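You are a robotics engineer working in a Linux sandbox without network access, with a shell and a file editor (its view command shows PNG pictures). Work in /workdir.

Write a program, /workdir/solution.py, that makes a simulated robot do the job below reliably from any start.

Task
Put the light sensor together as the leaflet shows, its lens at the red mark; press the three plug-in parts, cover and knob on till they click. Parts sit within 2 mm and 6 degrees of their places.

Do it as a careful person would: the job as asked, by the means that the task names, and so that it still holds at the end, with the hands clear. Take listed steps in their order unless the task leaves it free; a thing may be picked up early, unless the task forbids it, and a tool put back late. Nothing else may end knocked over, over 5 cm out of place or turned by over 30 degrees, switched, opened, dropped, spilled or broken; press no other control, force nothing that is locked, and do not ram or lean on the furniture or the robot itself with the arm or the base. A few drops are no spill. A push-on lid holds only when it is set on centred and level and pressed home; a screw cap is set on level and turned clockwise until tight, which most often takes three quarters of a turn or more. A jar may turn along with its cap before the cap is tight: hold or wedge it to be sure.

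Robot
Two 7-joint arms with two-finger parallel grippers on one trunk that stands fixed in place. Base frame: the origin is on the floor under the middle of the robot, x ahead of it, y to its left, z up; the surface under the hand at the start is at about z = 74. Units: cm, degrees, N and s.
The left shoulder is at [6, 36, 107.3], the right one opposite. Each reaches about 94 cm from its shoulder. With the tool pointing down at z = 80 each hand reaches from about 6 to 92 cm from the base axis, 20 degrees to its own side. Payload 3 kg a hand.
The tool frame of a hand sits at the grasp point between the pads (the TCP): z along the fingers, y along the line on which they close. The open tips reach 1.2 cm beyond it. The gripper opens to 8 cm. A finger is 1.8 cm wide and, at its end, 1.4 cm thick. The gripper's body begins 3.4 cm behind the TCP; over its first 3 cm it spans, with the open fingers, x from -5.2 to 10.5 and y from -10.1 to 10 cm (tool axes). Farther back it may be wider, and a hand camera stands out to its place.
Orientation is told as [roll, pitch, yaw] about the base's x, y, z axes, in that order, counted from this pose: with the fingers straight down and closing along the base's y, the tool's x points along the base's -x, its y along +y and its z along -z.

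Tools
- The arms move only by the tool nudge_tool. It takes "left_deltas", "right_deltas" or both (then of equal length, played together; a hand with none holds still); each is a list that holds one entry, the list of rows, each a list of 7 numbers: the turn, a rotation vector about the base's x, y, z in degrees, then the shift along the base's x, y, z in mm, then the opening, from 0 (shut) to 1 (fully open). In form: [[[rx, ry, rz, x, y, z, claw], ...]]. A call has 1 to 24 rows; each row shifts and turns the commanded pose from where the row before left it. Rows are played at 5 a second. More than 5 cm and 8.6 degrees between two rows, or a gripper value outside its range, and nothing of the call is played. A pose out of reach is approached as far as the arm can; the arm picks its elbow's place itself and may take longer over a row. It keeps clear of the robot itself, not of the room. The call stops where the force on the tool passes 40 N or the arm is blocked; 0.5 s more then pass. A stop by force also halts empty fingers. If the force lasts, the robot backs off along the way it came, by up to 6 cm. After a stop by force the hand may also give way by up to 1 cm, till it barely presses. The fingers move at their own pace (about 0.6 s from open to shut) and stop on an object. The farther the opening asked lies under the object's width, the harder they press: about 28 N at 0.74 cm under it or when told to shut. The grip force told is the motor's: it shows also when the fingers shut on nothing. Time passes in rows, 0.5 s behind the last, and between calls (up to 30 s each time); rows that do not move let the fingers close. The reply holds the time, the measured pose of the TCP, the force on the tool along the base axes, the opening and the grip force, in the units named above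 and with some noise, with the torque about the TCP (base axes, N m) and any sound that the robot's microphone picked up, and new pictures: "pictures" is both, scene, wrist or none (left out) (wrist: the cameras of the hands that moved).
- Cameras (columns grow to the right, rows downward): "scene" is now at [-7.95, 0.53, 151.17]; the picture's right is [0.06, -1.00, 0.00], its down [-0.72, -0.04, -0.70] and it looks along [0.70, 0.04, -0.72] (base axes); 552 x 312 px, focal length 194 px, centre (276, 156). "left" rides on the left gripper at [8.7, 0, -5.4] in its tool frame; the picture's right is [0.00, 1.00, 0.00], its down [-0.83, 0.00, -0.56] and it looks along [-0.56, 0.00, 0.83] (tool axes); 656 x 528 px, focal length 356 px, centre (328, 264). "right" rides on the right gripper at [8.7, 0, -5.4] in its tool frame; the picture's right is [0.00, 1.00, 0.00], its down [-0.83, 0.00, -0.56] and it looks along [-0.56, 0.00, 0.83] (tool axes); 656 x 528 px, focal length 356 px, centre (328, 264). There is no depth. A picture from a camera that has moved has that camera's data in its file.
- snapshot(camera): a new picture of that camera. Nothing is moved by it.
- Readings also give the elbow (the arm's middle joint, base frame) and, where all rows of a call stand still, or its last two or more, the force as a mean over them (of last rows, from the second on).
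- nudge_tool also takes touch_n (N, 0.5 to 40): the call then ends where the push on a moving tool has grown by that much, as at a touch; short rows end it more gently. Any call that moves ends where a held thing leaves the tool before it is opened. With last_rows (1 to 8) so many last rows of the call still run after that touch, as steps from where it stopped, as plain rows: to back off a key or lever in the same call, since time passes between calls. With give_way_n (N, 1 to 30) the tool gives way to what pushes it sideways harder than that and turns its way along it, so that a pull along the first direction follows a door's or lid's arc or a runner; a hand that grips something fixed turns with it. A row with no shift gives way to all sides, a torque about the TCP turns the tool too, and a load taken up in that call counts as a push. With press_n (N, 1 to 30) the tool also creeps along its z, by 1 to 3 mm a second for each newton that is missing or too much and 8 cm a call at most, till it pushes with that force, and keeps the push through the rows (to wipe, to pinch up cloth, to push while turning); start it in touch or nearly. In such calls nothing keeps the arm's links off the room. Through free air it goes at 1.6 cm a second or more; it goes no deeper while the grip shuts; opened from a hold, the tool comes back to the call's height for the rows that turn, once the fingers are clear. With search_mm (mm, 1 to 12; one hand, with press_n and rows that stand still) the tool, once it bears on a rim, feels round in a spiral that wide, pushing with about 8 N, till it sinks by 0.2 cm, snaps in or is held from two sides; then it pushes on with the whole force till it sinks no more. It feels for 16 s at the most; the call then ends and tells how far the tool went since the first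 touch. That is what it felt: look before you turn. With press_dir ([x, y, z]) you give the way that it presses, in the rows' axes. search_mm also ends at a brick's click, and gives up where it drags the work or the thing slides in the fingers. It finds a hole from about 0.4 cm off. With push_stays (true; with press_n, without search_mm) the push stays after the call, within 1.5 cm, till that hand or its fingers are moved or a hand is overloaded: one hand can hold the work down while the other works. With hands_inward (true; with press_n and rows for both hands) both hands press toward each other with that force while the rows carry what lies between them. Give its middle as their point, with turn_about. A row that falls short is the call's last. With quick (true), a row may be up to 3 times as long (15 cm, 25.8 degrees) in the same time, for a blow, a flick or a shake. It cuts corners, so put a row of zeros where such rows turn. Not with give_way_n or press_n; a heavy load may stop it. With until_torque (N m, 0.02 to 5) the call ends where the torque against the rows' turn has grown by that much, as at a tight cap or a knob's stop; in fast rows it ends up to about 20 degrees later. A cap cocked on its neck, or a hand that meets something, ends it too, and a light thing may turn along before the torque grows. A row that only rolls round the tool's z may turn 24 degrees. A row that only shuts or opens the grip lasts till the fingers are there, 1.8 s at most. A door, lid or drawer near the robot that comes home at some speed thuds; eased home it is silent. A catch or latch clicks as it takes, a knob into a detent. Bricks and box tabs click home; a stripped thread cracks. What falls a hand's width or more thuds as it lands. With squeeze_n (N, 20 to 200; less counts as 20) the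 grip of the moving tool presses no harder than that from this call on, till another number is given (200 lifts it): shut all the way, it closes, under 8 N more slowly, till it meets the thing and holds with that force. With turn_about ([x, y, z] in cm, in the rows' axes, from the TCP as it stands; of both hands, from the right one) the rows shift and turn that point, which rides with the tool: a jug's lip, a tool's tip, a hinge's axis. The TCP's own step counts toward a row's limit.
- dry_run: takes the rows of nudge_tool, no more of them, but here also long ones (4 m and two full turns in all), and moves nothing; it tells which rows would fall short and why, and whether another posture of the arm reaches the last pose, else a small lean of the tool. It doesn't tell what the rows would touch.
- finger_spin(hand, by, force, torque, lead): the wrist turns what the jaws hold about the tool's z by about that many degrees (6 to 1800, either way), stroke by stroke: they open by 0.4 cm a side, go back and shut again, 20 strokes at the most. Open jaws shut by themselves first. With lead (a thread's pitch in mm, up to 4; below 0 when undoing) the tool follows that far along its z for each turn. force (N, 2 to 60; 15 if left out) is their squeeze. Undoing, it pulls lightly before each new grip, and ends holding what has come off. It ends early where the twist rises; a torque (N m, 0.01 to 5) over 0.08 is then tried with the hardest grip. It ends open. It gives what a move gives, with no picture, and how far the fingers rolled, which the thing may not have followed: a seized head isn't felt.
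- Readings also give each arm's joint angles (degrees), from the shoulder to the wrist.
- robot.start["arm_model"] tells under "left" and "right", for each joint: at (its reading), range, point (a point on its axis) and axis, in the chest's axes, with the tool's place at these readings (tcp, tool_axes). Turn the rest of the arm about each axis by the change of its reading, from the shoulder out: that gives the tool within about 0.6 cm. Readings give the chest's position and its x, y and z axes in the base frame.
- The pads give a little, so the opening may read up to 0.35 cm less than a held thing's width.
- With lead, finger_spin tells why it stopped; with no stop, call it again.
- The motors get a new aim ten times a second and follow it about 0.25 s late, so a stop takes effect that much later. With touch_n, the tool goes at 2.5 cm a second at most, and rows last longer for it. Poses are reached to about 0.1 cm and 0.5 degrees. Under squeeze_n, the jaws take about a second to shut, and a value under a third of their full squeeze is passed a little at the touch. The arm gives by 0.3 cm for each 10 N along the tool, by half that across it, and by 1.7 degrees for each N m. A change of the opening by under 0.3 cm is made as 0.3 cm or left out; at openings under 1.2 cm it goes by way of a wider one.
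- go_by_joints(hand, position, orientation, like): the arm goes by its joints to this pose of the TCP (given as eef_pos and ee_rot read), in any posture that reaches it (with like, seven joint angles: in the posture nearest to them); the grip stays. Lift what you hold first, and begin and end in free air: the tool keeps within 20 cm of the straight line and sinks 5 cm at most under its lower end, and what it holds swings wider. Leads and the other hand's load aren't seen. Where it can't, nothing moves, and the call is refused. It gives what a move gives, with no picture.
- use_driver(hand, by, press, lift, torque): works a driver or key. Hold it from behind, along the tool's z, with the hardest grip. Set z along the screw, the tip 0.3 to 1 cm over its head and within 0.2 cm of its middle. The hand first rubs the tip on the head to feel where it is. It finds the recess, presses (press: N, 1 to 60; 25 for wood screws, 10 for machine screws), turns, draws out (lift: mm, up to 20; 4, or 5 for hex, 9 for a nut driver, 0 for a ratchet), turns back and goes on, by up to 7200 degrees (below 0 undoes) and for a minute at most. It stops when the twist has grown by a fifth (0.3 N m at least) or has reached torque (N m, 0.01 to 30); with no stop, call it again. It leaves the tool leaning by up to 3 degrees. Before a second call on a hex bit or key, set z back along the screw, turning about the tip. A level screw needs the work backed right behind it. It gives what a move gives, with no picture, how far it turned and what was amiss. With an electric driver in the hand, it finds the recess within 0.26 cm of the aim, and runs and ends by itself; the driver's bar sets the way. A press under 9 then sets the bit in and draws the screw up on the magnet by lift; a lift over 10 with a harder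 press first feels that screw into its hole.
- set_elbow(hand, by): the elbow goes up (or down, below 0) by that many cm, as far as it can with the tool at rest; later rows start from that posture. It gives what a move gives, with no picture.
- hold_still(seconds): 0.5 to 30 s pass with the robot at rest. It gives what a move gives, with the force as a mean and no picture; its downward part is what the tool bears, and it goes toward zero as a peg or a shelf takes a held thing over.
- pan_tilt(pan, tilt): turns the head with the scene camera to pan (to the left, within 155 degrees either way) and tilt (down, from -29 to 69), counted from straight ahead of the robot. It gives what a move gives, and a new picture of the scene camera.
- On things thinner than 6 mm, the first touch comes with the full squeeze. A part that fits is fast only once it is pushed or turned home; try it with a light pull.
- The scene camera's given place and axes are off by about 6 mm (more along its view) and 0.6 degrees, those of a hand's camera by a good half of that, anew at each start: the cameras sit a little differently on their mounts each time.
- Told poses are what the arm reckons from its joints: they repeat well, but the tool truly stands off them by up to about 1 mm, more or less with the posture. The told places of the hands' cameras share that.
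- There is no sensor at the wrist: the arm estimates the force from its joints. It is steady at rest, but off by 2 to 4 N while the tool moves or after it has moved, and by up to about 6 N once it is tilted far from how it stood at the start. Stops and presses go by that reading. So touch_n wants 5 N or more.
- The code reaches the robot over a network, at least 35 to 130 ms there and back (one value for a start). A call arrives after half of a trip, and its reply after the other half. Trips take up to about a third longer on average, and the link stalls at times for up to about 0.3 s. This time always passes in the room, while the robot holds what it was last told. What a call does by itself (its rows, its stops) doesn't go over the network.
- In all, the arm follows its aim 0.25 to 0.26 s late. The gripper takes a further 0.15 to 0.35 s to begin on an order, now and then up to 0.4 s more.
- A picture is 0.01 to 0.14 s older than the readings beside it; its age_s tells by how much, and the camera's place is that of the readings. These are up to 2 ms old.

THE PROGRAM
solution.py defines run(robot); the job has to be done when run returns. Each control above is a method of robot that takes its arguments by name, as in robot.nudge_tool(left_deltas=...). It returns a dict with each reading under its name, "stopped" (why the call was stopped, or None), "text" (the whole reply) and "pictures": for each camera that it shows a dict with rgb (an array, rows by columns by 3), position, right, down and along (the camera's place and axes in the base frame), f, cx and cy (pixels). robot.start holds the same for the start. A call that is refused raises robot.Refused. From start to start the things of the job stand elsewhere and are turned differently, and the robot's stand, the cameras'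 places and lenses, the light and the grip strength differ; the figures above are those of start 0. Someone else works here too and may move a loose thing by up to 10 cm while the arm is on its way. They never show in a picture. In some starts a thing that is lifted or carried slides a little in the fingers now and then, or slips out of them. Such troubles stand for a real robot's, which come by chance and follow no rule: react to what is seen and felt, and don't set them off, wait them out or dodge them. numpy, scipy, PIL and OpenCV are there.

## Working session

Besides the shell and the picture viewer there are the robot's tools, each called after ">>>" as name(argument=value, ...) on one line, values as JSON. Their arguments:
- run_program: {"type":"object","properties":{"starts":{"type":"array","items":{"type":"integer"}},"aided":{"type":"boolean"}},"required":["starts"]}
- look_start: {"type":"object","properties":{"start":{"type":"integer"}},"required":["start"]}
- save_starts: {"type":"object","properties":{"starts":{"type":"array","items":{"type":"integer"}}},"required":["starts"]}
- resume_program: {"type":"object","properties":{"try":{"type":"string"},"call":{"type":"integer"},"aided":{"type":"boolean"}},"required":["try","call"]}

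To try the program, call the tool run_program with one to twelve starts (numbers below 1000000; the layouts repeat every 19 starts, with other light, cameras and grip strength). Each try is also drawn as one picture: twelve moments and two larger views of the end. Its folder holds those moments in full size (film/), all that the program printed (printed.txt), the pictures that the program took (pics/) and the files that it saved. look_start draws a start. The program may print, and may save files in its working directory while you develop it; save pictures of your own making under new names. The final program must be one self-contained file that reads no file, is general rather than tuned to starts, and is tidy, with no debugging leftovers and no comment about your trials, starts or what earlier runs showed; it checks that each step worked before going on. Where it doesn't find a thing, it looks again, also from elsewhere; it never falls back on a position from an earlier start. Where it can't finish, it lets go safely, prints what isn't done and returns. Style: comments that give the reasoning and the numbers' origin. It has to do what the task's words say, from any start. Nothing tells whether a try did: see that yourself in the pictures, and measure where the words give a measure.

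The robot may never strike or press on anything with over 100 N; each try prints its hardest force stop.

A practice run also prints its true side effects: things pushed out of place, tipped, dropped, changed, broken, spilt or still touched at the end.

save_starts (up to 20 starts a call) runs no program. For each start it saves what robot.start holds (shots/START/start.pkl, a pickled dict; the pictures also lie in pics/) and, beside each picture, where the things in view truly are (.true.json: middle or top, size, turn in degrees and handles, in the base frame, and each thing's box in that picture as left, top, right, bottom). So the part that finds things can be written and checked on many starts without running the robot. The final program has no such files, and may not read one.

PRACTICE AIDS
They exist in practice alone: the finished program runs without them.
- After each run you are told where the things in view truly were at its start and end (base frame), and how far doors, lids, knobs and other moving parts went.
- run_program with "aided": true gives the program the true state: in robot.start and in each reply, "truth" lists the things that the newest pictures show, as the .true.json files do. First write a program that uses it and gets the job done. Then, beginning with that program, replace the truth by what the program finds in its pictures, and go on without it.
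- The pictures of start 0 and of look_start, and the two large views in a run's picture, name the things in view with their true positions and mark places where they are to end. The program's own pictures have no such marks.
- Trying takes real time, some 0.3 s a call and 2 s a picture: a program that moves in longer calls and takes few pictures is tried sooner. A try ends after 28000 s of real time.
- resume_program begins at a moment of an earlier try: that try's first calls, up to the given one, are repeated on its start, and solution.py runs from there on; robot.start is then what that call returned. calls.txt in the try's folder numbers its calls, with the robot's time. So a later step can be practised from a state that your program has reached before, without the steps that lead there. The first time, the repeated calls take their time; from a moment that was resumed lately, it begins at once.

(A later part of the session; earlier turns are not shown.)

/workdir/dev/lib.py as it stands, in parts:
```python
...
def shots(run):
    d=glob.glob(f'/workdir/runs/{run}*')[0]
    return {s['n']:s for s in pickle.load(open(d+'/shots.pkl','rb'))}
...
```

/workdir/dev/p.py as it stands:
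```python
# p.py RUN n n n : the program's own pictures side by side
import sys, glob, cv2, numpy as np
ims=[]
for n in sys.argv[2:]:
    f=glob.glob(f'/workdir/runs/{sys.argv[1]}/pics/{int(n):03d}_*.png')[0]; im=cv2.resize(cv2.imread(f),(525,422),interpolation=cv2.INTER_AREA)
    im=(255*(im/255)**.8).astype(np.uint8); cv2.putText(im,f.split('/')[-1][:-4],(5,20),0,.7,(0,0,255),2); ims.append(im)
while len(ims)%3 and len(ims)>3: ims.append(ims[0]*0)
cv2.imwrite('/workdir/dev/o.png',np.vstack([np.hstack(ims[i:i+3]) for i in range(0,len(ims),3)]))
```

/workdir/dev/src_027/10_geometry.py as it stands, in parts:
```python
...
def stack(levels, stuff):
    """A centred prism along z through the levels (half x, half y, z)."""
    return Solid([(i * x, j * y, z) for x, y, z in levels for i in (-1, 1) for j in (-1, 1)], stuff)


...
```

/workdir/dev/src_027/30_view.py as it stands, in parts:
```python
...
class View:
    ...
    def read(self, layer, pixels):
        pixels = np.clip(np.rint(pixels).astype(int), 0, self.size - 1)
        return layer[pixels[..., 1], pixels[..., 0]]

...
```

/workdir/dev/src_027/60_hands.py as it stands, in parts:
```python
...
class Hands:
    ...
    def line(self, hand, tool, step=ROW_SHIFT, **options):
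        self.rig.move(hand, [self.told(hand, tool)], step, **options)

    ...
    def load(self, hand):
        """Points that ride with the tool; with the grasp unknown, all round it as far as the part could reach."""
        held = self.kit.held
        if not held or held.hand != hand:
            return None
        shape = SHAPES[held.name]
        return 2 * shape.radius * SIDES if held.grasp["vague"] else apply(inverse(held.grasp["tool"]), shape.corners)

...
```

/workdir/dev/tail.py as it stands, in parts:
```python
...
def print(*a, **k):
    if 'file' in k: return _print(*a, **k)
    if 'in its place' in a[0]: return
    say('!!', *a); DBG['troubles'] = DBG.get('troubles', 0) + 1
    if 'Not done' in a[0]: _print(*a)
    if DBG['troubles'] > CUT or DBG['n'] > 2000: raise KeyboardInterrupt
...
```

```bash
cd /workdir; for d in runs/034_*; do echo "== $d"; grep -h "!!\|BASEMOVED\|force" $d/log.txt | grep -v "as much as" | cut -c1-220 | head -8; done; echo; cat runs/034_*/log.txt | grep OPENED | awk '{print $NF}' | sort -n | uniq -c | tr '\n' ' '; echo; cat runs/034_*/log.txt | grep "FINAL board"; sed -n '/PICK relay/,$p' runs/034_start144/log.txt | cut -c1-200 | head -70
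```

```text
== runs/034_start131
 42 !! board: the board isn't where it was thought to be
== runs/034_start134
== runs/034_start135
 57 !! board: stopped in row 5 (left hand): the held thing left the tool; the commanded pose is now the measured one
 68 !! board: the board isn't where it was thought to be
== runs/034_start136
== runs/034_start137
506 !! lens panel: the lens panel has turned in the fingers
== runs/034_start138
192 !! fuse: the fingers didn't close on the fuse as planned
== runs/034_start139
452   CALL nudge_tool stopped in row 4 (left hand): the force on the tool passed its limit at 40 N (the readings are from after the stop); the commanded pose is now the mea []
452 !! socket panel: stopped in row 4 (left hand): the force on the tool passed its limit at 40 N (the readings are from after the stop); the commanded pose is now the measured one
== runs/034_start140
149   CALL nudge_tool stopped in row 1 (left hand): the force on the tool passed its limit at 40 N (the readings are from after the stop); the commanded pose is now the mea []
== runs/034_start141
== runs/034_start142
== runs/034_start143
428 !! lens panel: stopped in row 8 (right hand): the held thing left the tool; the commanded pose is now the measured one
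== runs/034_start144
158 !! relay: stopped in row 1 (left hand): the held thing left the tool; the commanded pose is now the measured one
168 !! relay: the relay isn't where it was thought to be
275 !! relay: the relay isn't seen
417 !! relay: the relay isn't seen
527 !! relay: the relay isn't seen
636 !! relay: the relay isn't seen
778 !! relay: the relay isn't seen
888 !! relay: the relay isn't seen

      1 -0.11       1 -0.08      12 -0.06      11 -0.05      22 -0.04      12 -0.03      40 -0.02      27 -0.01       5 -0.00      47 0.00      34 0.01      45 0.02      19 0.03      33 0.04      11 0.05       1 0.06 
 66   FINAL board short 0.00 gap 0.35 tipz 1.07
 59   FINAL board short 0.00 gap 0.35 tipz 1.13
 55   FINAL board short 0.00 gap 0.35 tipz 1.16
 93   FINAL board short 0.00 gap 0.35 tipz 1.16
 59   FINAL board short 0.00 gap 0.35 tipz 1.15
 59   FINAL board short 0.00 gap 0.35 tipz 1.02
 52   FINAL board short 0.00 gap 0.35 tipz 1.15
 56   FINAL board short 0.00 gap 0.35 tipz 1.08
 59   FINAL board short 0.00 gap 0.35 tipz 1.05
 56   FINAL board short 0.00 gap 0.35 tipz 1.21
 57   FINAL board short 0.00 gap 0.35 tipz 1.04
 54   FINAL board short 0.00 gap 0.35 tipz 1.08
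 63   FINAL board short 0.00 gap 0.35 tipz 1.08
100 PICK relay left
106   OPENED left 3.30 got 3.29 diff -0.01
106   onto left relay fit 14.0/0.66/0.75 z2.3 c0.26 g0.50 s0.18 
114   probe left 1.63 F6 left -0.01 drift [-0.02 -0.   -0.  ]  [0.0, -0.1, 0.0]
115   grip left 0.00 -> 2.2 42.9N
117   hold relay [-0.03 -0.    0.03 -0.11 -0.87  0.13] c0.25 2.2 err [-0.09 -0.03  0.  ]
117 PUT_DOWN
120   probe left 2.44 F6 left 1.31 drift [-0.01  0.03  0.  ] stop [0.7, 1.3, 0.9]
121   OPENED left 3.50 got 3.5 diff 0.00
132 refit relay True [66.93 10.2  75.49] t90 (err [-0.07 -0.   -0.01] t90) 0.76/0.82/1.00 0.34/0.53/0.33 
132 route relay 1.73 left y2.0 c0.24 g0.50 s0.11 > x1.5 c0.19 g0.35 s0.00 t15 H
132 PICK relay left
136   OPENED left 2.99 got 3.01 diff 0.02
136   onto left relay fit 15.9/0.75/0.79 y2.0 c0.24 g0.50 s0.11 
144   probe left 1.47 F6 left 0.07 drift [-0.06  0.04  0.01]  [-0.8, 1.1, 1.8]
145   grip left 0.00 -> 1.89 42.9N
147   hold relay [-0.02  0.    0.    0.03  0.63  0.03] c0.28 1.89 err [-0.11 -0.05 -0.04]
147 route relay 1.67 left y2.0 c0.28 g0.50 s0.11 > x1.5 c0.27 g0.35 s0.00 t0 H
147 HAND_OVER
150   hold relay [-0.02  0.01  0.01  0.15 -0.26  0.06] c0.27 1.89 err [-0.17  0.   -0.05]
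153   CALL nudge_tool stopped in row 1 (left hand): the held thing left the tool; the commanded pose is now the measured one []
158 !! relay: stopped in row 1 (left hand): the held thing left the tool; the commanded pose is now the measured one
168 refit relay False [53.13 -1.9  75.2 ] t56 (err [19.63  3.8   0.5 ] t90) -1.00/0.02/-1.00 -1.00/0.02/-1.01 
168 find relay None 
168 !! relay: the relay isn't where it was thought to be
168 HUNT relay
168 SURVEY
196 cal [68.96 -1.05 74.77 -0.08 -0.04  0.12] [ 0.04 -0.    0.01  0.02 -0.12  0.21] [83.51 -7.61 74.13  0.39  0.02  4.98]
196 find relay None -0.52/0.11/-1.00 -0.46/0.12/-1.09
196 find relay None -0.52/0.11/-1.00 -0.46/0.12/-1.09
205 find relay None -0.60/0.29/-1.00 -0.62/0.27/-1.07
214 find relay None -0.54/0.37/-1.00 -0.70/0.46/-1.05
226 find relay None 
236 find relay None 
247 find relay None 
261 find relay None -0.88/0.12/-1.00 -0.92/0.14/-1.11
275 find relay None 
275 !! relay: the relay isn't seen
275 SURVEY
307 cal [68.96 -1.05 74.76 -0.08 -0.02  0.14] [ 0.04 -0.01  0.01  0.03 -0.13  0.19] [83.51 -7.58 74.12  0.35  0.02  4.96]
307 find relay None -0.48/0.13/-1.00 -0.46/0.15/-1.02
307 find knob [74.73 -7.5  75.44] t0 (err [ 0.03 -0.1   0.04] t0) 0.42/0.87/1.00 -0.12/0.86/-0.27
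307 find relay None -0.48/0.13/-1.00 -0.46/0.15/-1.02
307 HUNT relay
307 SURVEY
339 cal [68.95 -1.05 74.78 -0.08 -0.04  0.12] [ 0.04 -0.01  0.01  0.02 -0.12  0.19] [83.48 -7.59 74.15  0.4   0.02  4.98]
339 find relay None -0.92/0.19/-1.00 -0.88/0.26/-1.07
339 find relay None -0.92/0.19/-1.00 -0.88/0.26/-1.07
348 find relay None -0.89/0.29/-1.00 -0.96/0.39/-1.17
357 find relay None -1.00/0.42/-1.00 -0.80/0.29/-1.04
369 find relay None 
379 find relay None 
390 find relay None 
405 find relay None -0.92/0.12/-1.00 -0.94/0.13/-1.11
417 find relay None 0.00/0.00/0.00 0.00/0.00/0.00
417 !! relay: the relay isn't seen
417 HUNT relay
417 SURVEY
449 cal [68.96 -1.04 74.77 -0.08 -0.02  0.13] [ 0.04 -0.01  0.    0.01 -0.12  0.2 ] [83.51 -7.54 74.12  0.35  0.02  4.95]
449 find relay None -0.51/0.16/-1.00 -0.48/0.13/-1.19
449 find relay None -0.51/0.16/-1.00 -0.48/0.13/-1.19
458 find relay None -0.74/0.23/-1.00 -0.74/0.32/-1.01
467 find relay None -1.08/0.33/-1.00 -0.89/0.46/-1.12
479 find relay None 
489 find relay None 
500 find relay None 
515 find relay None -0.85/0.21/-1.00 -0.95/0.21/-1.14
527 find relay None 0.00/0.00/0.00 0.00/0.00/0.00
527 !! relay: the relay isn't seen
527 HUNT relay
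```

```bash
cd /workdir && sed -n 144,170p runs/034_start144/calls.txt; ls runs/034_start144/pics | grep png | sort -n | sed -n 30,48p | tr '\n' ' '; echo; sed -n '/^44[0-9]\|^45[0-9]/p' runs/034_start139/log.txt | cut -c1-230; echo; sed -n '/^14[0-9]\|^15[0-9]/p' runs/034_start140/log.txt | cut -c1-230
```

```text
144 275.1 s nudge_tool
145 276.9 s nudge_tool
146 278.4 s nudge_tool
147 279.4 s nudge_tool
148 280.3 s dry_run
149 284.4 s nudge_tool
150 285.4 s nudge_tool
151 285.8 s dry_run
152 289.4 s nudge_tool
153 290.0 s nudge_tool
154 290.9 s nudge_tool
155 291.1 s dry_run
156 292.7 s nudge_tool
157 292.9 s dry_run
158 296.3 s nudge_tool
159 297.4 s nudge_tool
160 297.8 s dry_run
161 302.8 s nudge_tool
162 303.9 s nudge_tool
163 304.1 s dry_run
164 308.0 s nudge_tool
165 309.0 s nudge_tool
166 309.3 s dry_run
167 313.6 s nudge_tool
168 314.6 s nudge_tool
169 316.1 s dry_run
170 320.9 s nudge_tool
163_left.png 176_left.png 179_left.png 189_left.png 192_left.png 196_left.png 199_left.png 202_left.png 206_left.png 209_left.png 212_left.png 220_right.png 223_right.png 226_right.png 230_right.png 234_right.png 237_right.png 240_right.png 243_right.png 
442   OPENED left 5.59 got 5.55 diff -0.04
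442   onto left socket panel fit 38.5/0.81/0.76 x4.6 c0.10 g0.50 s0.00 vague
450   probe left 1.96 F6 left -0.03 drift [0.1  0.09 0.  ]  [-0.6, -0.9, 0.9]
451   grip left 0.00 -> 1.62 42.2N
452   CALL nudge_tool stopped in row 4 (left hand): the force on the tool passed its limit at 40 N (the readings are from after the stop); the commanded pose is now the mea []
452 !! socket panel: stopped in row 4 (left hand): the force on the tool passed its limit at 40 N (the readings are from after the stop); the commanded pose is now the measured one
453 PUT_DOWN
456   probe left 6.62 F6 left 4.99 drift [ 0.08  0.03 -0.  ] stop [-0.7, 1.3, 1.1]
457   OPENED left 5.79 got 5.82 diff 0.03

140   OPENED left 2.50 got 2.51 diff 0.01
140   onto left relay fit 12.0/0.59/0.57 y1.5 c0.82 g0.50 s0.14 
148   probe left 1.72 F6 left 0.05 drift [-0.02  0.01  0.  ]  [0.0, -1.0, 1.3]
149   CALL nudge_tool stopped in row 1 (left hand): the force on the tool passed its limit at 40 N (the readings are from after the stop); the commanded pose is now the mea []
149   grip left 0.00 -> 1.52 5.0N
151   hold relay [-0.01 -0.   -0.11 -0.26 -1.09 -0.13] c0.87 1.41 err [0.03 0.09 0.09]
151 route relay 2.07 left y1.5 c0.87 g0.50 s0.14 > x1.5 c0.14 g0.35 s0.00 t0 H
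151 HAND_OVER
155   hold relay [-0.09 -0.   -0.12 -0.02 -4.26  0.  ] c0.68 1.41 err [-0.08  0.12  0.01]
```

```bash
cd /workdir && ls runs/034_start144/pics | grep png | sort -n | sed -n 24,33p | tr '\n' ' '; python dev/p.py 034_start144 $(ls runs/034_start144/pics | grep png | sort -n | sed -n 30,35p | cut -d_ -f1); sed -n '/^4[2-4][0-9]/p' runs/034_start139/log.txt | cut -c1-200 | head -14;  sed -n '/^1[23][0-9]/p' runs/034_start140/log.txt | cut -c1-200 | tail -5
```

```text
123_right.png 129_left.png 142_left.png 151_left.png 155_left.png 159_left.png 163_left.png 176_left.png 179_left.png 189_left.png 422 refit lens panel True [63.96  4.48 76.8 ] t0 (err [-0.14  0.18  0.  ] t0) edges 0.11/0.71 [0.05 0.03 0.17]
422 INSTALL socket panel
434 refit socket panel True [73.11  1.37 75.69] t41 (err [ 0.01  0.07 -0.01] t41) 0.78/0.78/1.00 0.77/0.72/0.89 
434 route socket panel None
434 LAY_OUT socket panel
434 PICK socket panel left
442   OPENED left 5.59 got 5.55 diff -0.04
442   onto left socket panel fit 38.5/0.81/0.76 x4.6 c0.10 g0.50 s0.00 vague
120   probe right 2.44 F6 left 1.29 drift [-0.02  0.01  0.  ] stop [2.1, 2.3, 0.2]
121   OPENED right 3.50 got 3.53 diff 0.03
131 refit relay True [47.94 -7.68 74.73] t90 (err [-0.06  0.02  0.03] t90) 0.56/0.72/1.00 0.27/0.47/0.36 
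131 route relay 2.05 left y1.5 c0.82 g0.50 s0.14 > x1.5 c0.14 g0.35 s0.00 t0 H
131 PICK relay left
```

View /workdir/dev/o.png

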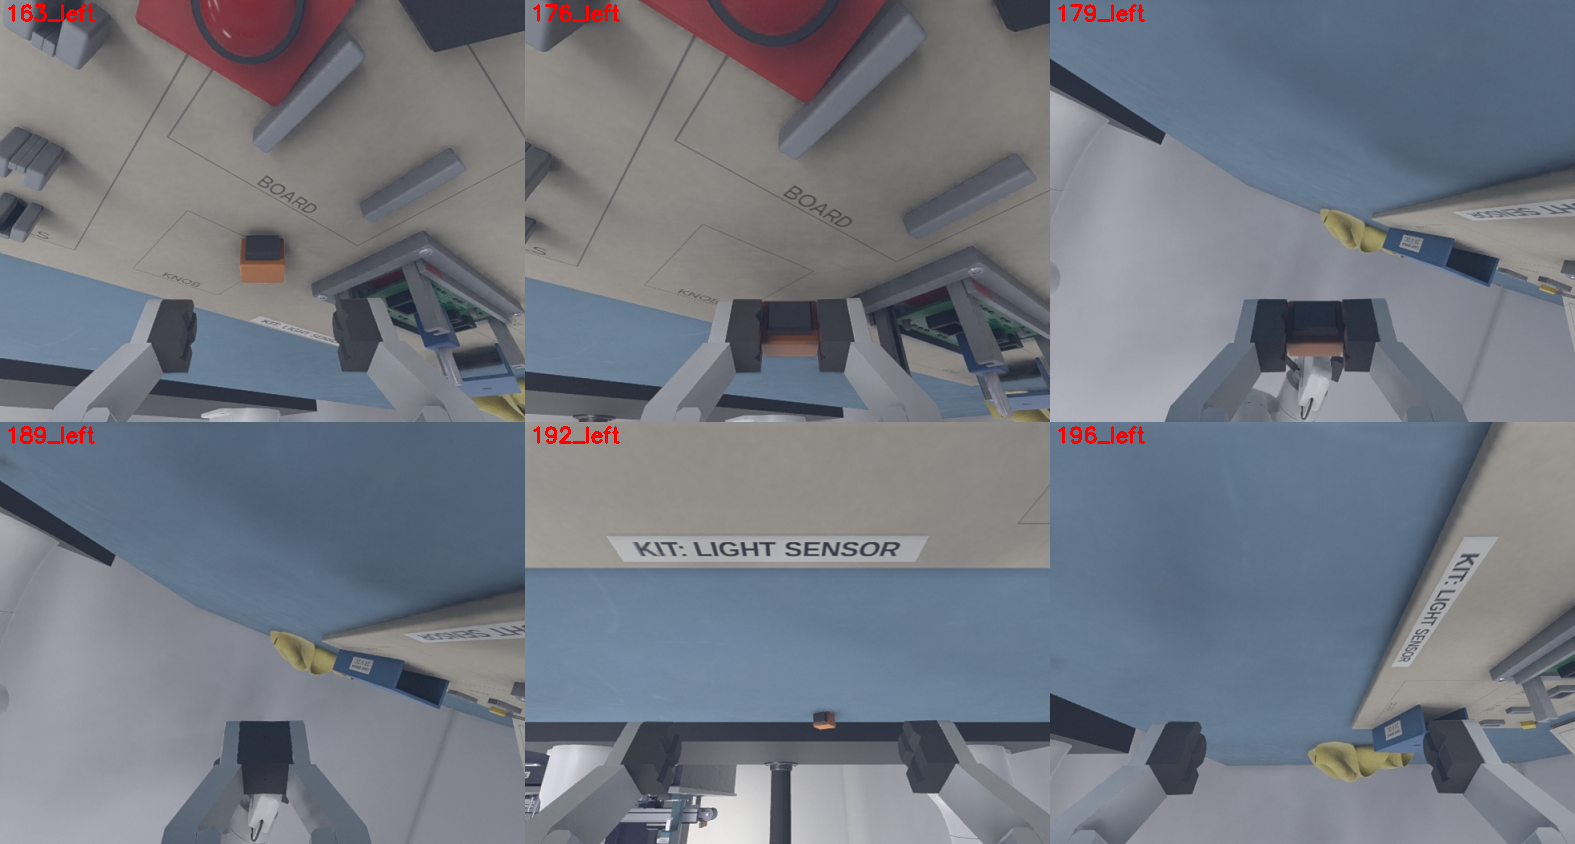

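```bash
cd /workdir && cat > solution.py <<'E'
def run(robot):
    s = robot.start
    print({k: s[k] for k in s if any(w in k for w in ('eef', 'rot', 'grip', 'heard', 'stopped'))})
    for _ in range(2):
        r = robot.snapshot(camera='scene')
        print([(t['centre'], t['yaw'], t['tilt']) for t in r.get('truth') or [] if 'relay' in t['name']])
        robot.hold_still(seconds=0.5)
E
```

```text
(no output)
```

>>> resume_program(try="034_start144", call=153, aided=true)

```text
start 144: the program ran to its end; ended at 293 s after 4 calls; force stops 0; side effects: none; picture: runs/035_start144/film.png
truly, at the start (base frame, cm): lens panel middle [74.3, 16.6, 75.2], turned 7.0 degrees; socket panel middle [78.1, 14.3, 75.7], turned -2.0 degrees; circuit board middle [65.3, 12.1, 76.9], turned -161.0 degrees; relay middle [74.2, 3.1, 75.5], turned -21.0 degrees; blade fuse middle [78.5, -22.8, 75.1], turned 37.0 degrees; terminal plug middle [78.3, -2.7, 75.3], turned 2.0 degrees; sensor cover middle [64.3, -21.2, 76.1], turned -103.0 degrees; trimmer knob middle [78.4, -14.1, 75.4], turned -177.0 degrees; yellow cloth middle [61.6, -48.0, 75.7], its own corners [[71.7, -45.4, 74.8], [69.6, -53.5, 74.1], [56.4, -51.5, 74.1], [56.7, -37.9, 74.1]], 29% lying open; sensor base middle [69.0, -1.0, 76.7], turned -90.0 degrees; sensor kit board middle [69.0, -1.0, 75.1], turned -90.0 degrees; grey t-shirt middle [65.7, 46.7, 78.4], its own corners (two of the hem, then the upper outer ends) [[66.6, 37.3, 74.4], [63.8, 47.7, 74.2], [78.6, 38.6, 75.2], [59.8, 39.8, 74.1]], the middle of its top edge [69.0, 57.7, 74.4], 12% lying open
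truly, at the end (base frame, cm): lens panel middle [74.3, 16.6, 75.2], turned 5.0 degrees; socket panel middle [78.1, 14.3, 75.7], turned -2.0 degrees; circuit board middle [69.1, -1.0, 77.7], turned -90.0 degrees; relay middle [33.5, -5.7, 74.7], turned -59.0 degrees; blade fuse middle [78.5, -22.8, 75.1], turned 37.0 degrees; terminal plug middle [78.3, -2.7, 75.3], turned 2.0 degrees; sensor cover middle [64.3, -21.2, 76.1], turned -104.0 degrees; trimmer knob middle [78.4, -14.1, 75.4], turned -177.0 degrees; sensor base middle [69.0, -1.0, 76.7], turned -90.0 degrees; sensor kit board middle [69.0, -1.0, 75.1], turned -90.0 degrees; yellow cloth middle [61.6, -48.0, 75.7], its own corners [[71.7, -45.4, 74.8], [69.6, -53.5, 74.1], [56.4, -51.5, 74.1], [56.7, -37.9, 74.1]], 29% lying open; sensor leaflet middle [92.9, -6.9, 87.3], turned -86.0 degrees
{'stopped': 'stopped in row 1 (left hand): the held thing left the tool; the commanded pose is now the measured one', 'left_eef_pos': [53.28, -0.77, 81.75], 'left_ee_rot': [-33.6, -47.1, -64.1], 'left_grip_width': 0.0, 'left_grip_force': 33.4, 'right_eef_pos': [55.03, -21.54, 86.21], 'right_ee_rot': [52.5, 22.3, 0.5], 'right_grip_width': 4.5, 'right_grip_force': 0.0, 'stopped in row 1 (left hand)': 'the held thing left the tool; the commanded pose is now the measured one'}
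[([33.5, -5.7, 74.7], -59.0, 90)]
[([33.5, -5.7, 74.7], -59.0, 90)]
```

```bash
cd /workdir && python - <<'E'
import glob,re
for f in sorted(glob.glob('runs/*/log.txt')):
    L=open(f).read().split('\n')
    for i,l in enumerate(L):
        if '!!' in l and ('left the tool' in l or 'slipped' in l):
            name=l.split('!! ')[1].split(':')[0]
            prev=[x for x in L[:i] if re.match(r'\s*\d+ [A-Z_]{4,}',x)][-1].split(None,1)[1]
            hold=[x for x in L[:i] if ' hold ' in x][-1].split('] ')[1][:12]
            nx=[x for x in L[i:] if 'refit '+name in x or 'find '+name in x][:2]
            print(f[5:-8],name,'|',prev,'|',hold,'|',' ; '.join(re.sub(r'\s+',' ',re.sub(r'\) .*',')',x.split(name)[1]))[:70] for x in nx))
E
python - <<'E'
import pickle,numpy as np,cv2,glob
out=[]
for s in sorted(glob.glob('/workdir/shots/*/start.pkl'))[:19]:
    d=pickle.load(open(s,'rb')); p=d['pictures']['scene']
    xs=np.arange(10,120,.5); ys=np.arange(-90,100,.5)
    g=np.stack([*np.meshgrid(xs,ys,indexing='ij'),np.full((len(xs),len(ys)),74.)],-1)-p['position']
    z=g@p['along']; u=g@p['right']/z*p['f']+p['cx']; v=g@p['down']/z*p['f']+p['cy']
    im=cv2.remap(p['rgb'][...,::-1],u.astype('f'),v.astype('f'),1)[::-1,::-1].copy()
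    for x in (30,40): cv2.line(im,(0,len(xs)-1-(x-10)*2),(380,len(xs)-1-(x-10)*2),(0,0,255),1)
    cv2.putText(im,s.split('/')[-2],(5,20),0,.6,(0,0,255),2); out.append(im)
out=out[:12]
cv2.imwrite('/workdir/dev/o.png',np.vstack([np.hstack(out[i:i+4]) for i in range(0,12,4)]))
E
```

```text
013_start24 plug | HAND_OVER | c0.50 1.98 e |  True [ 76.15 -15.64 75.36] t90 (err [-0.05 0.06 0.06] t90) ;  True [ 76.16 -15.65 75.35] t90 (err [-0.04 0.05 0.05] t90)
013_start24 lens panel | INSERT | c0.37 0.21 e |  True [72.76 12.93 75.48] t76 (err [-0.14 0.23 -0.12] t72) ;  True [72.82 12.83 75.47] t72 (err [-0.08 0.13 -0.13] t72)
013_start31 lens panel | HAND_OVER | c0.61 3.76 e |  True [64.25 3.22 75.72] t73 (err [-0.15 0.02 0.02] t73) ;  True [68.97 9.49 76.81] t0 (err [-0.13 0.19 0.01] t1)
015_start31 cover | INSERT | c0.08 5.17 e |  True [65.4 -7.52 76.49] t9 (err [-0.1 0.08 -0.01] t9) ;  True [65.39 -7.52 76.5 ] t9 (err [-0.11 0.08 0. ] t9)
018_start50 plug | HAND_OVER | c0.44 1.94 e |  True [55.12 -1.62 74.35] t90 (err [-0.08 -0.12 -0.15] t90) ;  True [68.96 0.67 76.67] t0 (err [-0.04 -0.03 -0.23] t0)
018_start53 board | INSERT | c0.09 1.35 e |  True [69.06 14.67 77.41] t7 (err [0.06 0.07 0.01] t7) ;  True [69.06 14.67 77.42] t7 (err [0.06 0.07 0.02] t7)
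018_start54 board | INSERT | c0.10 1.33 e |  False [64.23 4.36 77.82] t0 (err [ 5.93 -0.24 0.92] t0) ;  [58.25 4.62 76.93] t0 (err [-0.05 0.02 0.03] t0)
018_start54 plug | PUT_DOWN | c0.52 2.03 e |  True [81.56 2.04 74.58] t90 (err [0.06 0.04 0.08] t90) ;  True [66.84 15.34 75.36] t90 (err [-0.06 0.04 0.06] t90)
018_start60 socket panel | INSERT | c0.24 0.22 e |  True [50.24 6.3 74.84] t90 (err [0.04 0.1 0.04] t90) ;  True [50.27 6.3 74.82] t90 (err [0.07 0.1 0.02] t90)
019_start59 plug | PICK plug right | c0.84 1.8 er |  True [ 68.3 -13.96 75.3 ] t90 (err [-0. 0.04 0. ] t90) ;  True [63.96 -4.21 76.83] t1 (err [-0.04 -0.01 -0.07] t0)
019_start61 lens panel | INSERT | c0.64 3.82 e |  False [64.87 7.73 76.91] t50 (err [-3.83 -4.77 1.61] t92) ;  [68.68 12.51 75.23] t92 (err [-0.02 0.01 -0.07] t92)
019_start64 relay | HAND_OVER | c0.77 1.45 e |  True [44.72 -1.43 75.01] t91 (err [ 0.02 -0.03 0.01] t90) ;  True [44.63 -1.49 74.97] t90 (err [-0.07 -0.09 -0.03] t90)
019_start65 socket panel | PICK socket panel right | c0.56 3.81 e |  [ 60.65 -12.38 75.58] t90 (err [-0.05 0.02 -0.02] t90) ;  True [ 60.65 -12.37 75.57] t90 (err [-0.05 0.03 -0.03] t90)
021_start78 lens panel | HAND_OVER | c0.58 3.77 e |  True [59.61 7.78 75.38] t90 (err [0.01 0.18 0.18] t90) ;  True [63.95 4.54 76.87] t0 (err [-0.05 0.24 0.07] t0)
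021_start79 plug | HAND_OVER | c0.67 1.91 e |  False [51.93 6.99 75.13] t54 -0.99/0.10/-1.00 -1.00/0.12/-1.09  ;  [37.86 6.04 74.4 ] t91 0.53/0.62/1.00 0.13/0.46/0.20
021_start81 socket panel | INSERT | c0.25 0.2 er |  True [65.52 8.35 75.56] t90 (err [-0.08 0.05 -0.04] t90) ;  True [ 69. -11.66 76.79] t1 (err [ 0. -0.06 -0.01] t1)
034_start135 board | INSERT | c0.13 1.35 e |  False [70.62 11.19 77.56] t0 (err [-3.18 -6.01 0.66] t0) ;  [73.73 17.22 76.91] t0 (err [-0.07 0.02 0.01] t0)
034_start143 lens panel | HAND_OVER | c0.49 3.75 e |  True [57.9 -0.7 75.31] t90 (err [ 0. -0. 0.11] t90) ;  True [64.09 -0.61 76.81] t1 (err [-0.01 0.09 0.01] t1)
034_start144 relay | HAND_OVER | c0.27 1.89 e |  False [53.13 -1.9 75.2 ] t56 (err [19.63 3.8 0.5 ] t90) ;  None 
```

View /workdir/dev/o.png

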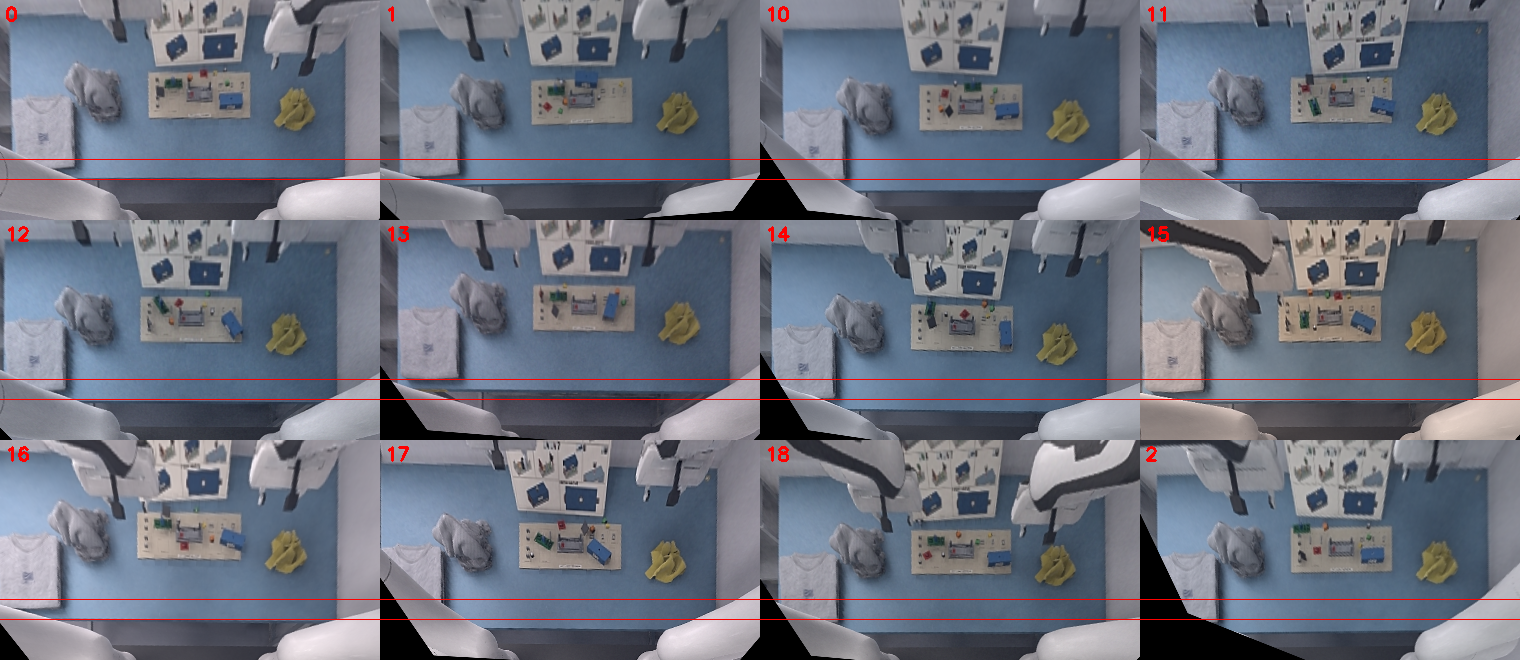

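```bash
cd /workdir && python - <<'E'
import pickle,cv2,numpy as np
ims=[]
for r,ns in (('139',(441,453)),('140',(139,151))):
    S=pickle.load(open(f'runs/034_start{r}/shots.pkl','rb'))
    ks=[i for i,s in enumerate(S) if ns[0]-8<=s['n']<=ns[1]+2]
    for i in ks[-3:]:
        s=S[i]; im=cv2.resize(cv2.imdecode(s['jpg'],1),(525,422)); cv2.putText(im,f"{r} {s['n']}",(5,20),0,.7,(0,0,255),2); ims.append(im)
        h=s['hand']; print(r,s['n'],h,s['reading'][h+'_eef_pos'],s['reading'][h+'_ee_rot'],s['reading'][h+'_force'],s['reading'][h+'_grip_width'])
    while len(ims)%3: ims.append(ims[0]*0)
cv2.imwrite('dev/o.png',np.vstack([np.hstack(ims[i:i+3]) for i in range(0,len(ims),3)]))
E
cat > solution.py <<'E'
def run(robot):
    s = robot.start
    print({k: s[k] for k in s if any(w in k for w in ('left_eef', 'left_ee_rot', 'left_grip', 'heard', 'left_force', 'left_mom'))})
    r = robot.snapshot(camera='left')
E
```

```text
139 434 right [70.76, 1.33, 82.28] [-0.1, 19.7, -179.9] [-0.1, 0.6, -0.2] 7.98
139 441 left [72.92, 1.74, 80.66] [0.0, 0.0, -40.3] [-0.6, -0.1, 0.2] 7.55
139 453 left [73.41, 1.66, 79.18] [0.7, -0.6, -39.8] [-1.3, -0.2, 9.1] 0.45
140 131 right [49.62, -5.32, 81.08] [-0.5, -25.0, -119.7] [1.3, 0.3, -0.5] 7.94
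140 139 left [49.37, -7.39, 78.82] [-0.1, -0.1, -171.4] [-0.5, -0.5, -0.7] 4.48
140 151 left [49.58, -7.53, 77.23] [-0.1, 0.0, -171.4] [-2.8, -1.1, -2.0] 1.41
```

View /workdir/dev/o.png

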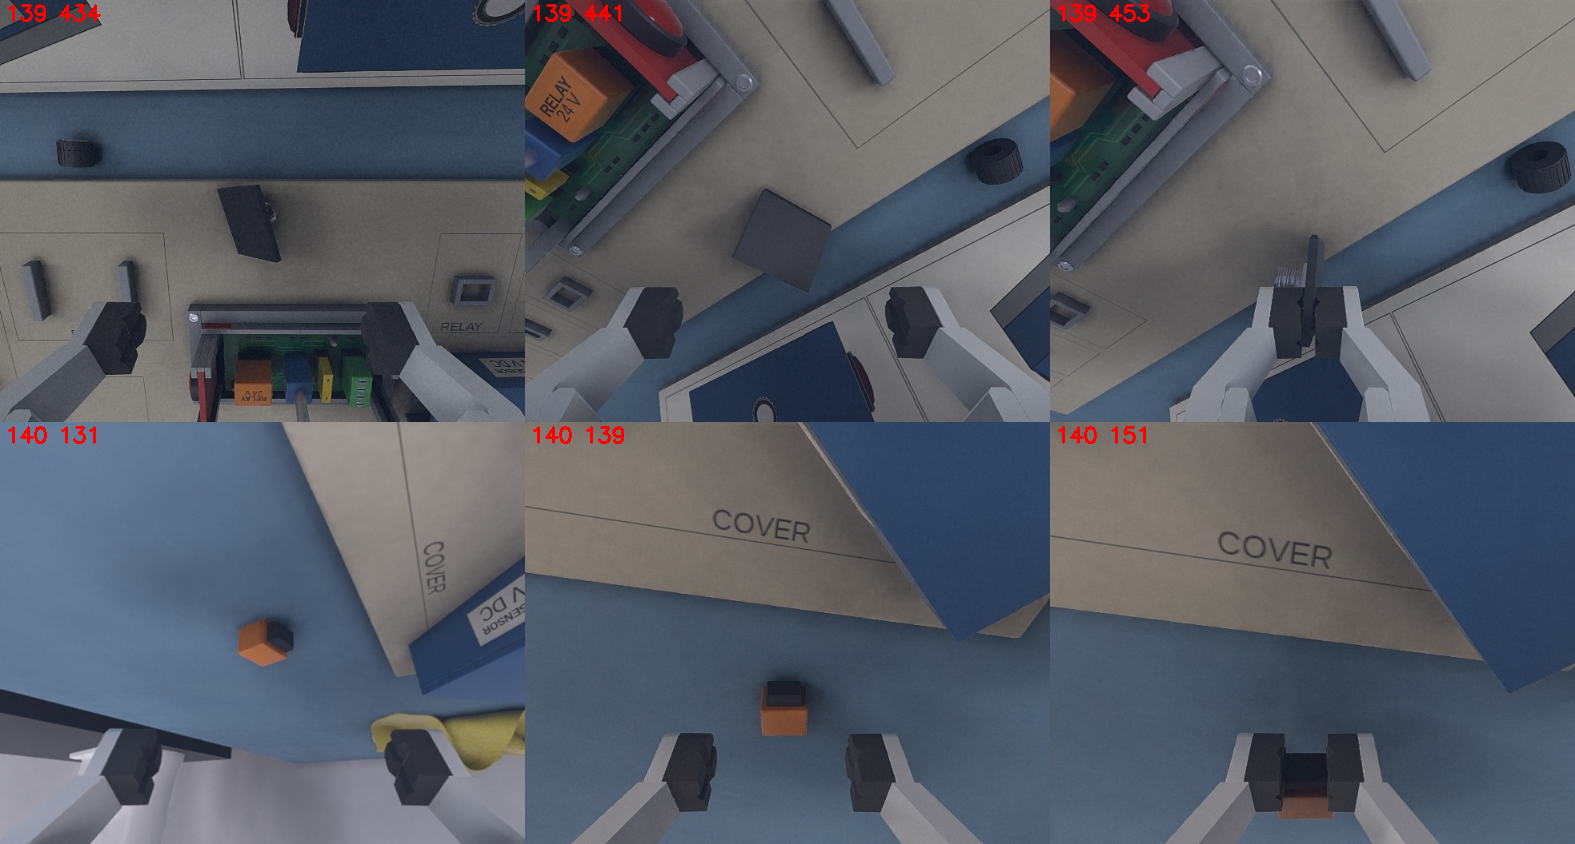

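>>> resume_program(try="034_start139", call=451)

```text
start 139: the program ran to its end; ended at 744 s after 1 calls; force stops 0; side effects: eye port is still touched; picture: runs/036_start139/film.png
truly, at the start (base frame, cm): lens panel middle [73.9, 16.1, 75.2], turned 176.0 degrees; socket panel middle [73.1, 1.3, 75.7], turned -74.0 degrees; circuit board middle [62.9, 11.7, 76.9], turned -55.0 degrees; relay middle [73.3, -16.9, 75.5], turned 155.0 degrees; blade fuse middle [76.3, -21.1, 74.3], turned -14.0 degrees; terminal plug middle [71.5, -7.2, 75.3], turned 159.0 degrees; sensor cover middle [61.4, -14.3, 76.1], turned -89.0 degrees; trimmer knob middle [76.5, 10.9, 74.8], turned -95.0 degrees; sensor base middle [64.0, -1.0, 76.7], turned -90.0 degrees; sensor kit board middle [64.0, -1.0, 75.1], turned -90.0 degrees; yellow cloth middle [56.6, -47.9, 75.7], its own corners [[66.7, -45.4, 74.8], [64.6, -53.4, 74.1], [51.4, -51.5, 74.1], [51.7, -37.9, 74.1]], 29% lying open; grey t-shirt middle [60.7, 46.7, 78.4], its own corners (two of the hem, then the upper outer ends) [[61.6, 37.3, 74.4], [58.8, 47.8, 74.2], [73.6, 38.7, 75.2], [54.7, 39.8, 74.1]], the middle of its top edge [63.9, 57.8, 74.4], 12% lying open; sensor leaflet middle [89.3, 2.1, 87.3], turned -89.0 degrees
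truly, at the end (base frame, cm): lens panel middle [64.1, 4.3, 76.8], turned -90.0 degrees; socket panel middle [73.3, 1.7, 76.4], turned -129.0 degrees; circuit board middle [64.1, -1.0, 77.7], turned -90.0 degrees; relay middle [64.1, 1.4, 77.0], turned 90.0 degrees; sensor cover middle [61.4, -14.3, 76.1], turned -89.0 degrees; trimmer knob middle [76.5, 10.9, 74.8], turned -95.0 degrees; sensor base middle [64.0, -1.0, 76.7], turned -90.0 degrees; sensor kit board middle [64.0, -1.0, 75.1], turned -90.0 degrees; sensor leaflet middle [89.3, 2.1, 87.3], turned -89.0 degrees; yellow cloth middle [56.6, -47.9, 75.7], its own corners [[66.7, -45.4, 74.8], [64.6, -53.4, 74.1], [51.4, -51.5, 74.1], [51.7, -37.9, 74.1]], 29% lying open
{'left_eef_pos': [73.33, 1.71, 77.78], 'left_ee_rot': [0.7, -0.5, -39.8], 'left_force': [-0.1, 1.0, 9.9], 'left_moment': [0.37, -0.38, 0.06], 'left_grip_width': 1.62, 'left_grip_force': 42.0}
```

>>> resume_program(try="034_start140", call=149)

```text
start 140: the program ran to its end; ended at 282 s after 1 calls; force stops 1, the hardest at 40 N; side effects: none; picture: runs/037_start140/film.png
truly, at the start (base frame, cm): lens panel middle [65.2, 30.2, 76.5], turned 116.0 degrees; socket panel middle [60.6, 25.0, 75.7], turned -147.0 degrees; circuit board middle [68.5, 21.5, 77.7], turned -90.0 degrees; relay middle [74.5, -7.7, 75.5], turned -171.0 degrees; blade fuse middle [76.1, 12.6, 74.3], turned 26.0 degrees; terminal plug middle [71.5, 9.1, 75.3], turned -42.0 degrees; sensor cover middle [59.7, -8.9, 76.1], turned -130.0 degrees; trimmer knob middle [58.8, 0.1, 75.4], turned 143.0 degrees; sensor leaflet middle [89.1, 2.3, 87.3], turned -90.0 degrees; yellow cloth middle [56.6, -37.9, 75.7], its own corners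 [[66.7, -35.4, 74.8], [64.6, -43.4, 74.1], [51.4, -41.5, 74.1], [51.7, -27.9, 74.1]], 29% lying open; sensor base middle [64.0, 9.0, 76.7], turned -90.0 degrees; sensor kit board middle [64.0, 9.0, 75.1], turned -90.0 degrees; grey t-shirt middle [60.7, 56.7, 78.4], its own corners (two of the hem, then the upper outer ends) [[61.5, 47.3, 74.4], [58.8, 57.8, 74.2], [73.6, 48.7, 75.2], [54.7, 49.8, 74.1]], the middle of its top edge [63.9, 67.8, 74.4], 12% lying open
truly, at the end (base frame, cm): relay middle [48.0, -7.7, 74.7], turned -81.0 degrees; sensor cover middle [59.7, -8.9, 76.1], turned -130.0 degrees; yellow cloth middle [56.6, -37.9, 75.7], its own corners [[66.7, -35.4, 74.8], [64.6, -43.4, 74.1], [51.4, -41.5, 74.1], [51.7, -27.9, 74.1]], 29% lying open; sensor base middle [64.0, 9.0, 76.7], turned -90.0 degrees; sensor kit board middle [64.0, 9.0, 75.1], turned -90.0 degrees; sensor leaflet middle [89.1, 2.3, 87.3], turned -90.0 degrees
{'left_eef_pos': [49.52, -7.51, 75.27], 'left_ee_rot': [-0.1, 0.0, -171.4], 'left_force': [0.5, -0.9, 2.1], 'left_moment': [-0.07, 0.2, 0.13], 'left_grip_width': 1.52, 'left_grip_force': 5.5}
```

```bash
cd /workdir && ls -la src dev | head -80 && cat dev/mk.sh && wc -l src/*.py
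```

```text
dev:
total 44668
drwxr-xr-x 7 agent agent     4096 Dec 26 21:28 .
drwxr-xr-x 9 agent agent     4096 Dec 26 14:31 ..
-rw-r--r-- 1 agent agent      624 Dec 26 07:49 a1.py
-rw-r--r-- 1 agent agent      487 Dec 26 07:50 a2.py
-rw-r--r-- 1 agent agent      817 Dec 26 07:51 a3.py
-rw-r--r-- 1 agent agent      561 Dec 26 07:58 a4.py
-rw-r--r-- 1 agent agent      466 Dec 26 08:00 a5.py
-rw-r--r-- 1 agent agent      180 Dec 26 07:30 all8.sh
-rw-r--r-- 1 agent agent     2055 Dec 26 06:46 ba.py
-rw-r--r-- 1 agent agent     1733 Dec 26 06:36 base.py
-rw-r--r-- 1 agent agent      387 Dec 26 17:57 both.py
-rw-r--r-- 1 agent agent     1111 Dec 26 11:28 c1.py
-rw-r--r-- 1 agent agent      960 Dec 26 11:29 c2.py
-rw-r--r-- 1 agent agent    61235 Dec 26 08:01 cal.pkl
-rw-r--r-- 1 agent agent  7484615 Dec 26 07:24 colours.pkl
-rw-r--r-- 1 agent agent      165 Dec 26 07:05 data.py
-rw-r--r-- 1 agent agent     1025 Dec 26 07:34 dbg.py
-rw-r--r-- 1 agent agent      822 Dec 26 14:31 drop.py
-rw-r--r-- 1 agent agent      542 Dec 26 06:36 e1.py
-rw-r--r-- 1 agent agent     2182 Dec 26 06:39 e2.py
-rw-r--r-- 1 agent agent     2464 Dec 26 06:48 e3.py
-rw-r--r-- 1 agent agent     2042 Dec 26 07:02 e4.py
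-rw-r--r-- 1 agent agent     2263 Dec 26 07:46 e5.py
-rw-r--r-- 1 agent agent     1078 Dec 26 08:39 e6.py
-rw-r--r-- 1 agent agent     2119 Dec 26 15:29 ends.py
-rw-r--r-- 1 agent agent   130402 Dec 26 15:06 final_020.py
-rw-r--r-- 1 agent agent   131812 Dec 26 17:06 final_022.py
-rw-r--r-- 1 agent agent   132123 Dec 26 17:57 final_023.py
-rw-r--r-- 1 agent agent   132256 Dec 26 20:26 final_027.py
-rw-r--r-- 1 agent agent     4884 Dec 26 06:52 fit0.py
-rw-r--r-- 1 agent agent     1475 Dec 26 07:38 found19.pkl
-rw-r--r-- 1 agent agent     1475 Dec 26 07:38 found20.pkl
-rw-r--r-- 1 agent agent     1475 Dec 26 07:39 found21.pkl
-rw-r--r-- 1 agent agent     1475 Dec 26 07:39 found22.pkl
-rw-r--r-- 1 agent agent     1475 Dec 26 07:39 found23.pkl
-rw-r--r-- 1 agent agent     1475 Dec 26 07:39 found24.pkl
-rw-r--r-- 1 agent agent     1475 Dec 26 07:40 found25.pkl
-rw-r--r-- 1 agent agent     1475 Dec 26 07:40 found26.pkl
-rw-r--r-- 1 agent agent     1475 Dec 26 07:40 found27.pkl
-rw-r--r-- 1 agent agent     1475 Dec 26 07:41 found28.pkl
-rw-r--r-- 1 agent agent     1475 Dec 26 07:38 found29.pkl
-rw-r--r-- 1 agent agent     1475 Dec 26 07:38 found30.pkl
-rw-r--r-- 1 agent agent     1475 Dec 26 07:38 found31.pkl
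-rw-r--r-- 1 agent agent     1475 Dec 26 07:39 found32.pkl
-rw-r--r-- 1 agent agent     1475 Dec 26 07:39 found33.pkl
-rw-r--r-- 1 agent agent     1475 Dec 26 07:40 found34.pkl
-rw-r--r-- 1 agent agent     1475 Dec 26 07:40 found35.pkl
-rw-r--r-- 1 agent agent     1475 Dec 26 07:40 found36.pkl
-rw-r--r-- 1 agent agent     1475 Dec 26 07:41 found37.pkl
-rw-r--r-- 1 agent agent   134459 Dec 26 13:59 good_018.py
-rw-r--r-- 1 agent agent     1400 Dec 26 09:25 h1.py
-rw-r--r-- 1 agent agent      695 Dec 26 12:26 h2.py
-rw-r--r-- 1 agent agent     1427 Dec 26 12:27 h3.py
-rw-r--r-- 1 agent agent     2543 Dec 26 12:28 h4.py
-rw-r--r-- 1 agent agent 18951142 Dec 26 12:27 holds.pkl
-rw-r--r-- 1 agent agent     3468 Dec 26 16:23 k1.txt
-rw-r--r-- 1 agent agent     3174 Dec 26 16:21 k2.txt
-rw-r--r-- 1 agent agent     1929 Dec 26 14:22 kf.py
-rw-r--r-- 1 agent agent     1833 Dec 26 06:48 kin0.py
-rw-r--r-- 1 agent agent      363 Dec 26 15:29 kitxy.json
-rw-r--r-- 1 agent agent     6216 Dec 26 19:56 ks.py
-rwxr-xr-x 1 agent agent      395 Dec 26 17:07 ksall.sh
-rw-r--r-- 1 agent agent     2796 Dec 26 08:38 lib.py
-rw-r--r-- 1 agent agent     2209 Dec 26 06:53 m1.py
-rw-r--r-- 1 agent agent     3688 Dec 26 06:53 m2.py
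-rw-r--r-- 1 agent agent     1000 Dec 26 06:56 m3.py
-rw-r--r-- 1 agent agent     1147 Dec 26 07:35 m4.py
-rw-r--r-- 1 agent agent     1002 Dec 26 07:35 m5.py
-rw-r--r-- 1 agent agent     1312 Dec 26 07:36 m6.py
-rw-r--r-- 1 agent agent     1214 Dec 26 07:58 m7.py
-rw-r--r-- 1 agent agent     1510 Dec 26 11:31 m8.py
-rw-r--r-- 1 agent agent     1104 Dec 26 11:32 m9.py
-rwxr-xr-x 1 agent agent       62 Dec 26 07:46 mk.sh
-rw-r--r-- 1 agent agent  1531535 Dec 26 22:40 o.png
-rw-r--r-- 1 agent agent  3248089 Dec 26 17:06 o_last.png
-rw-r--r-- 1 agent agent     1090 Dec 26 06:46 ortho.py
-rw-r--r-- 1 agent agent      542 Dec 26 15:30 p.py
-rw-r--r-- 1 agent agent     1963 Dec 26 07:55 p1.py
#!/bin/bash
cat /workdir/src/*.py "$@" > /workdir/solution.py
    22 src/00_head.py
   190 src/10_geometry.py
   108 src/20_shapes.py
    34 src/25_hand.py
    67 src/28_colour.py
   290 src/30_view.py
   226 src/32_find.py
   105 src/40_arms.py
    79 src/42_relief.py
   120 src/44_grasps.py
   232 src/46_plan.py
   131 src/50_rig.py
   202 src/55_kit.py
   208 src/60_hands.py
   410 src/70_work.py
  2424 total
```

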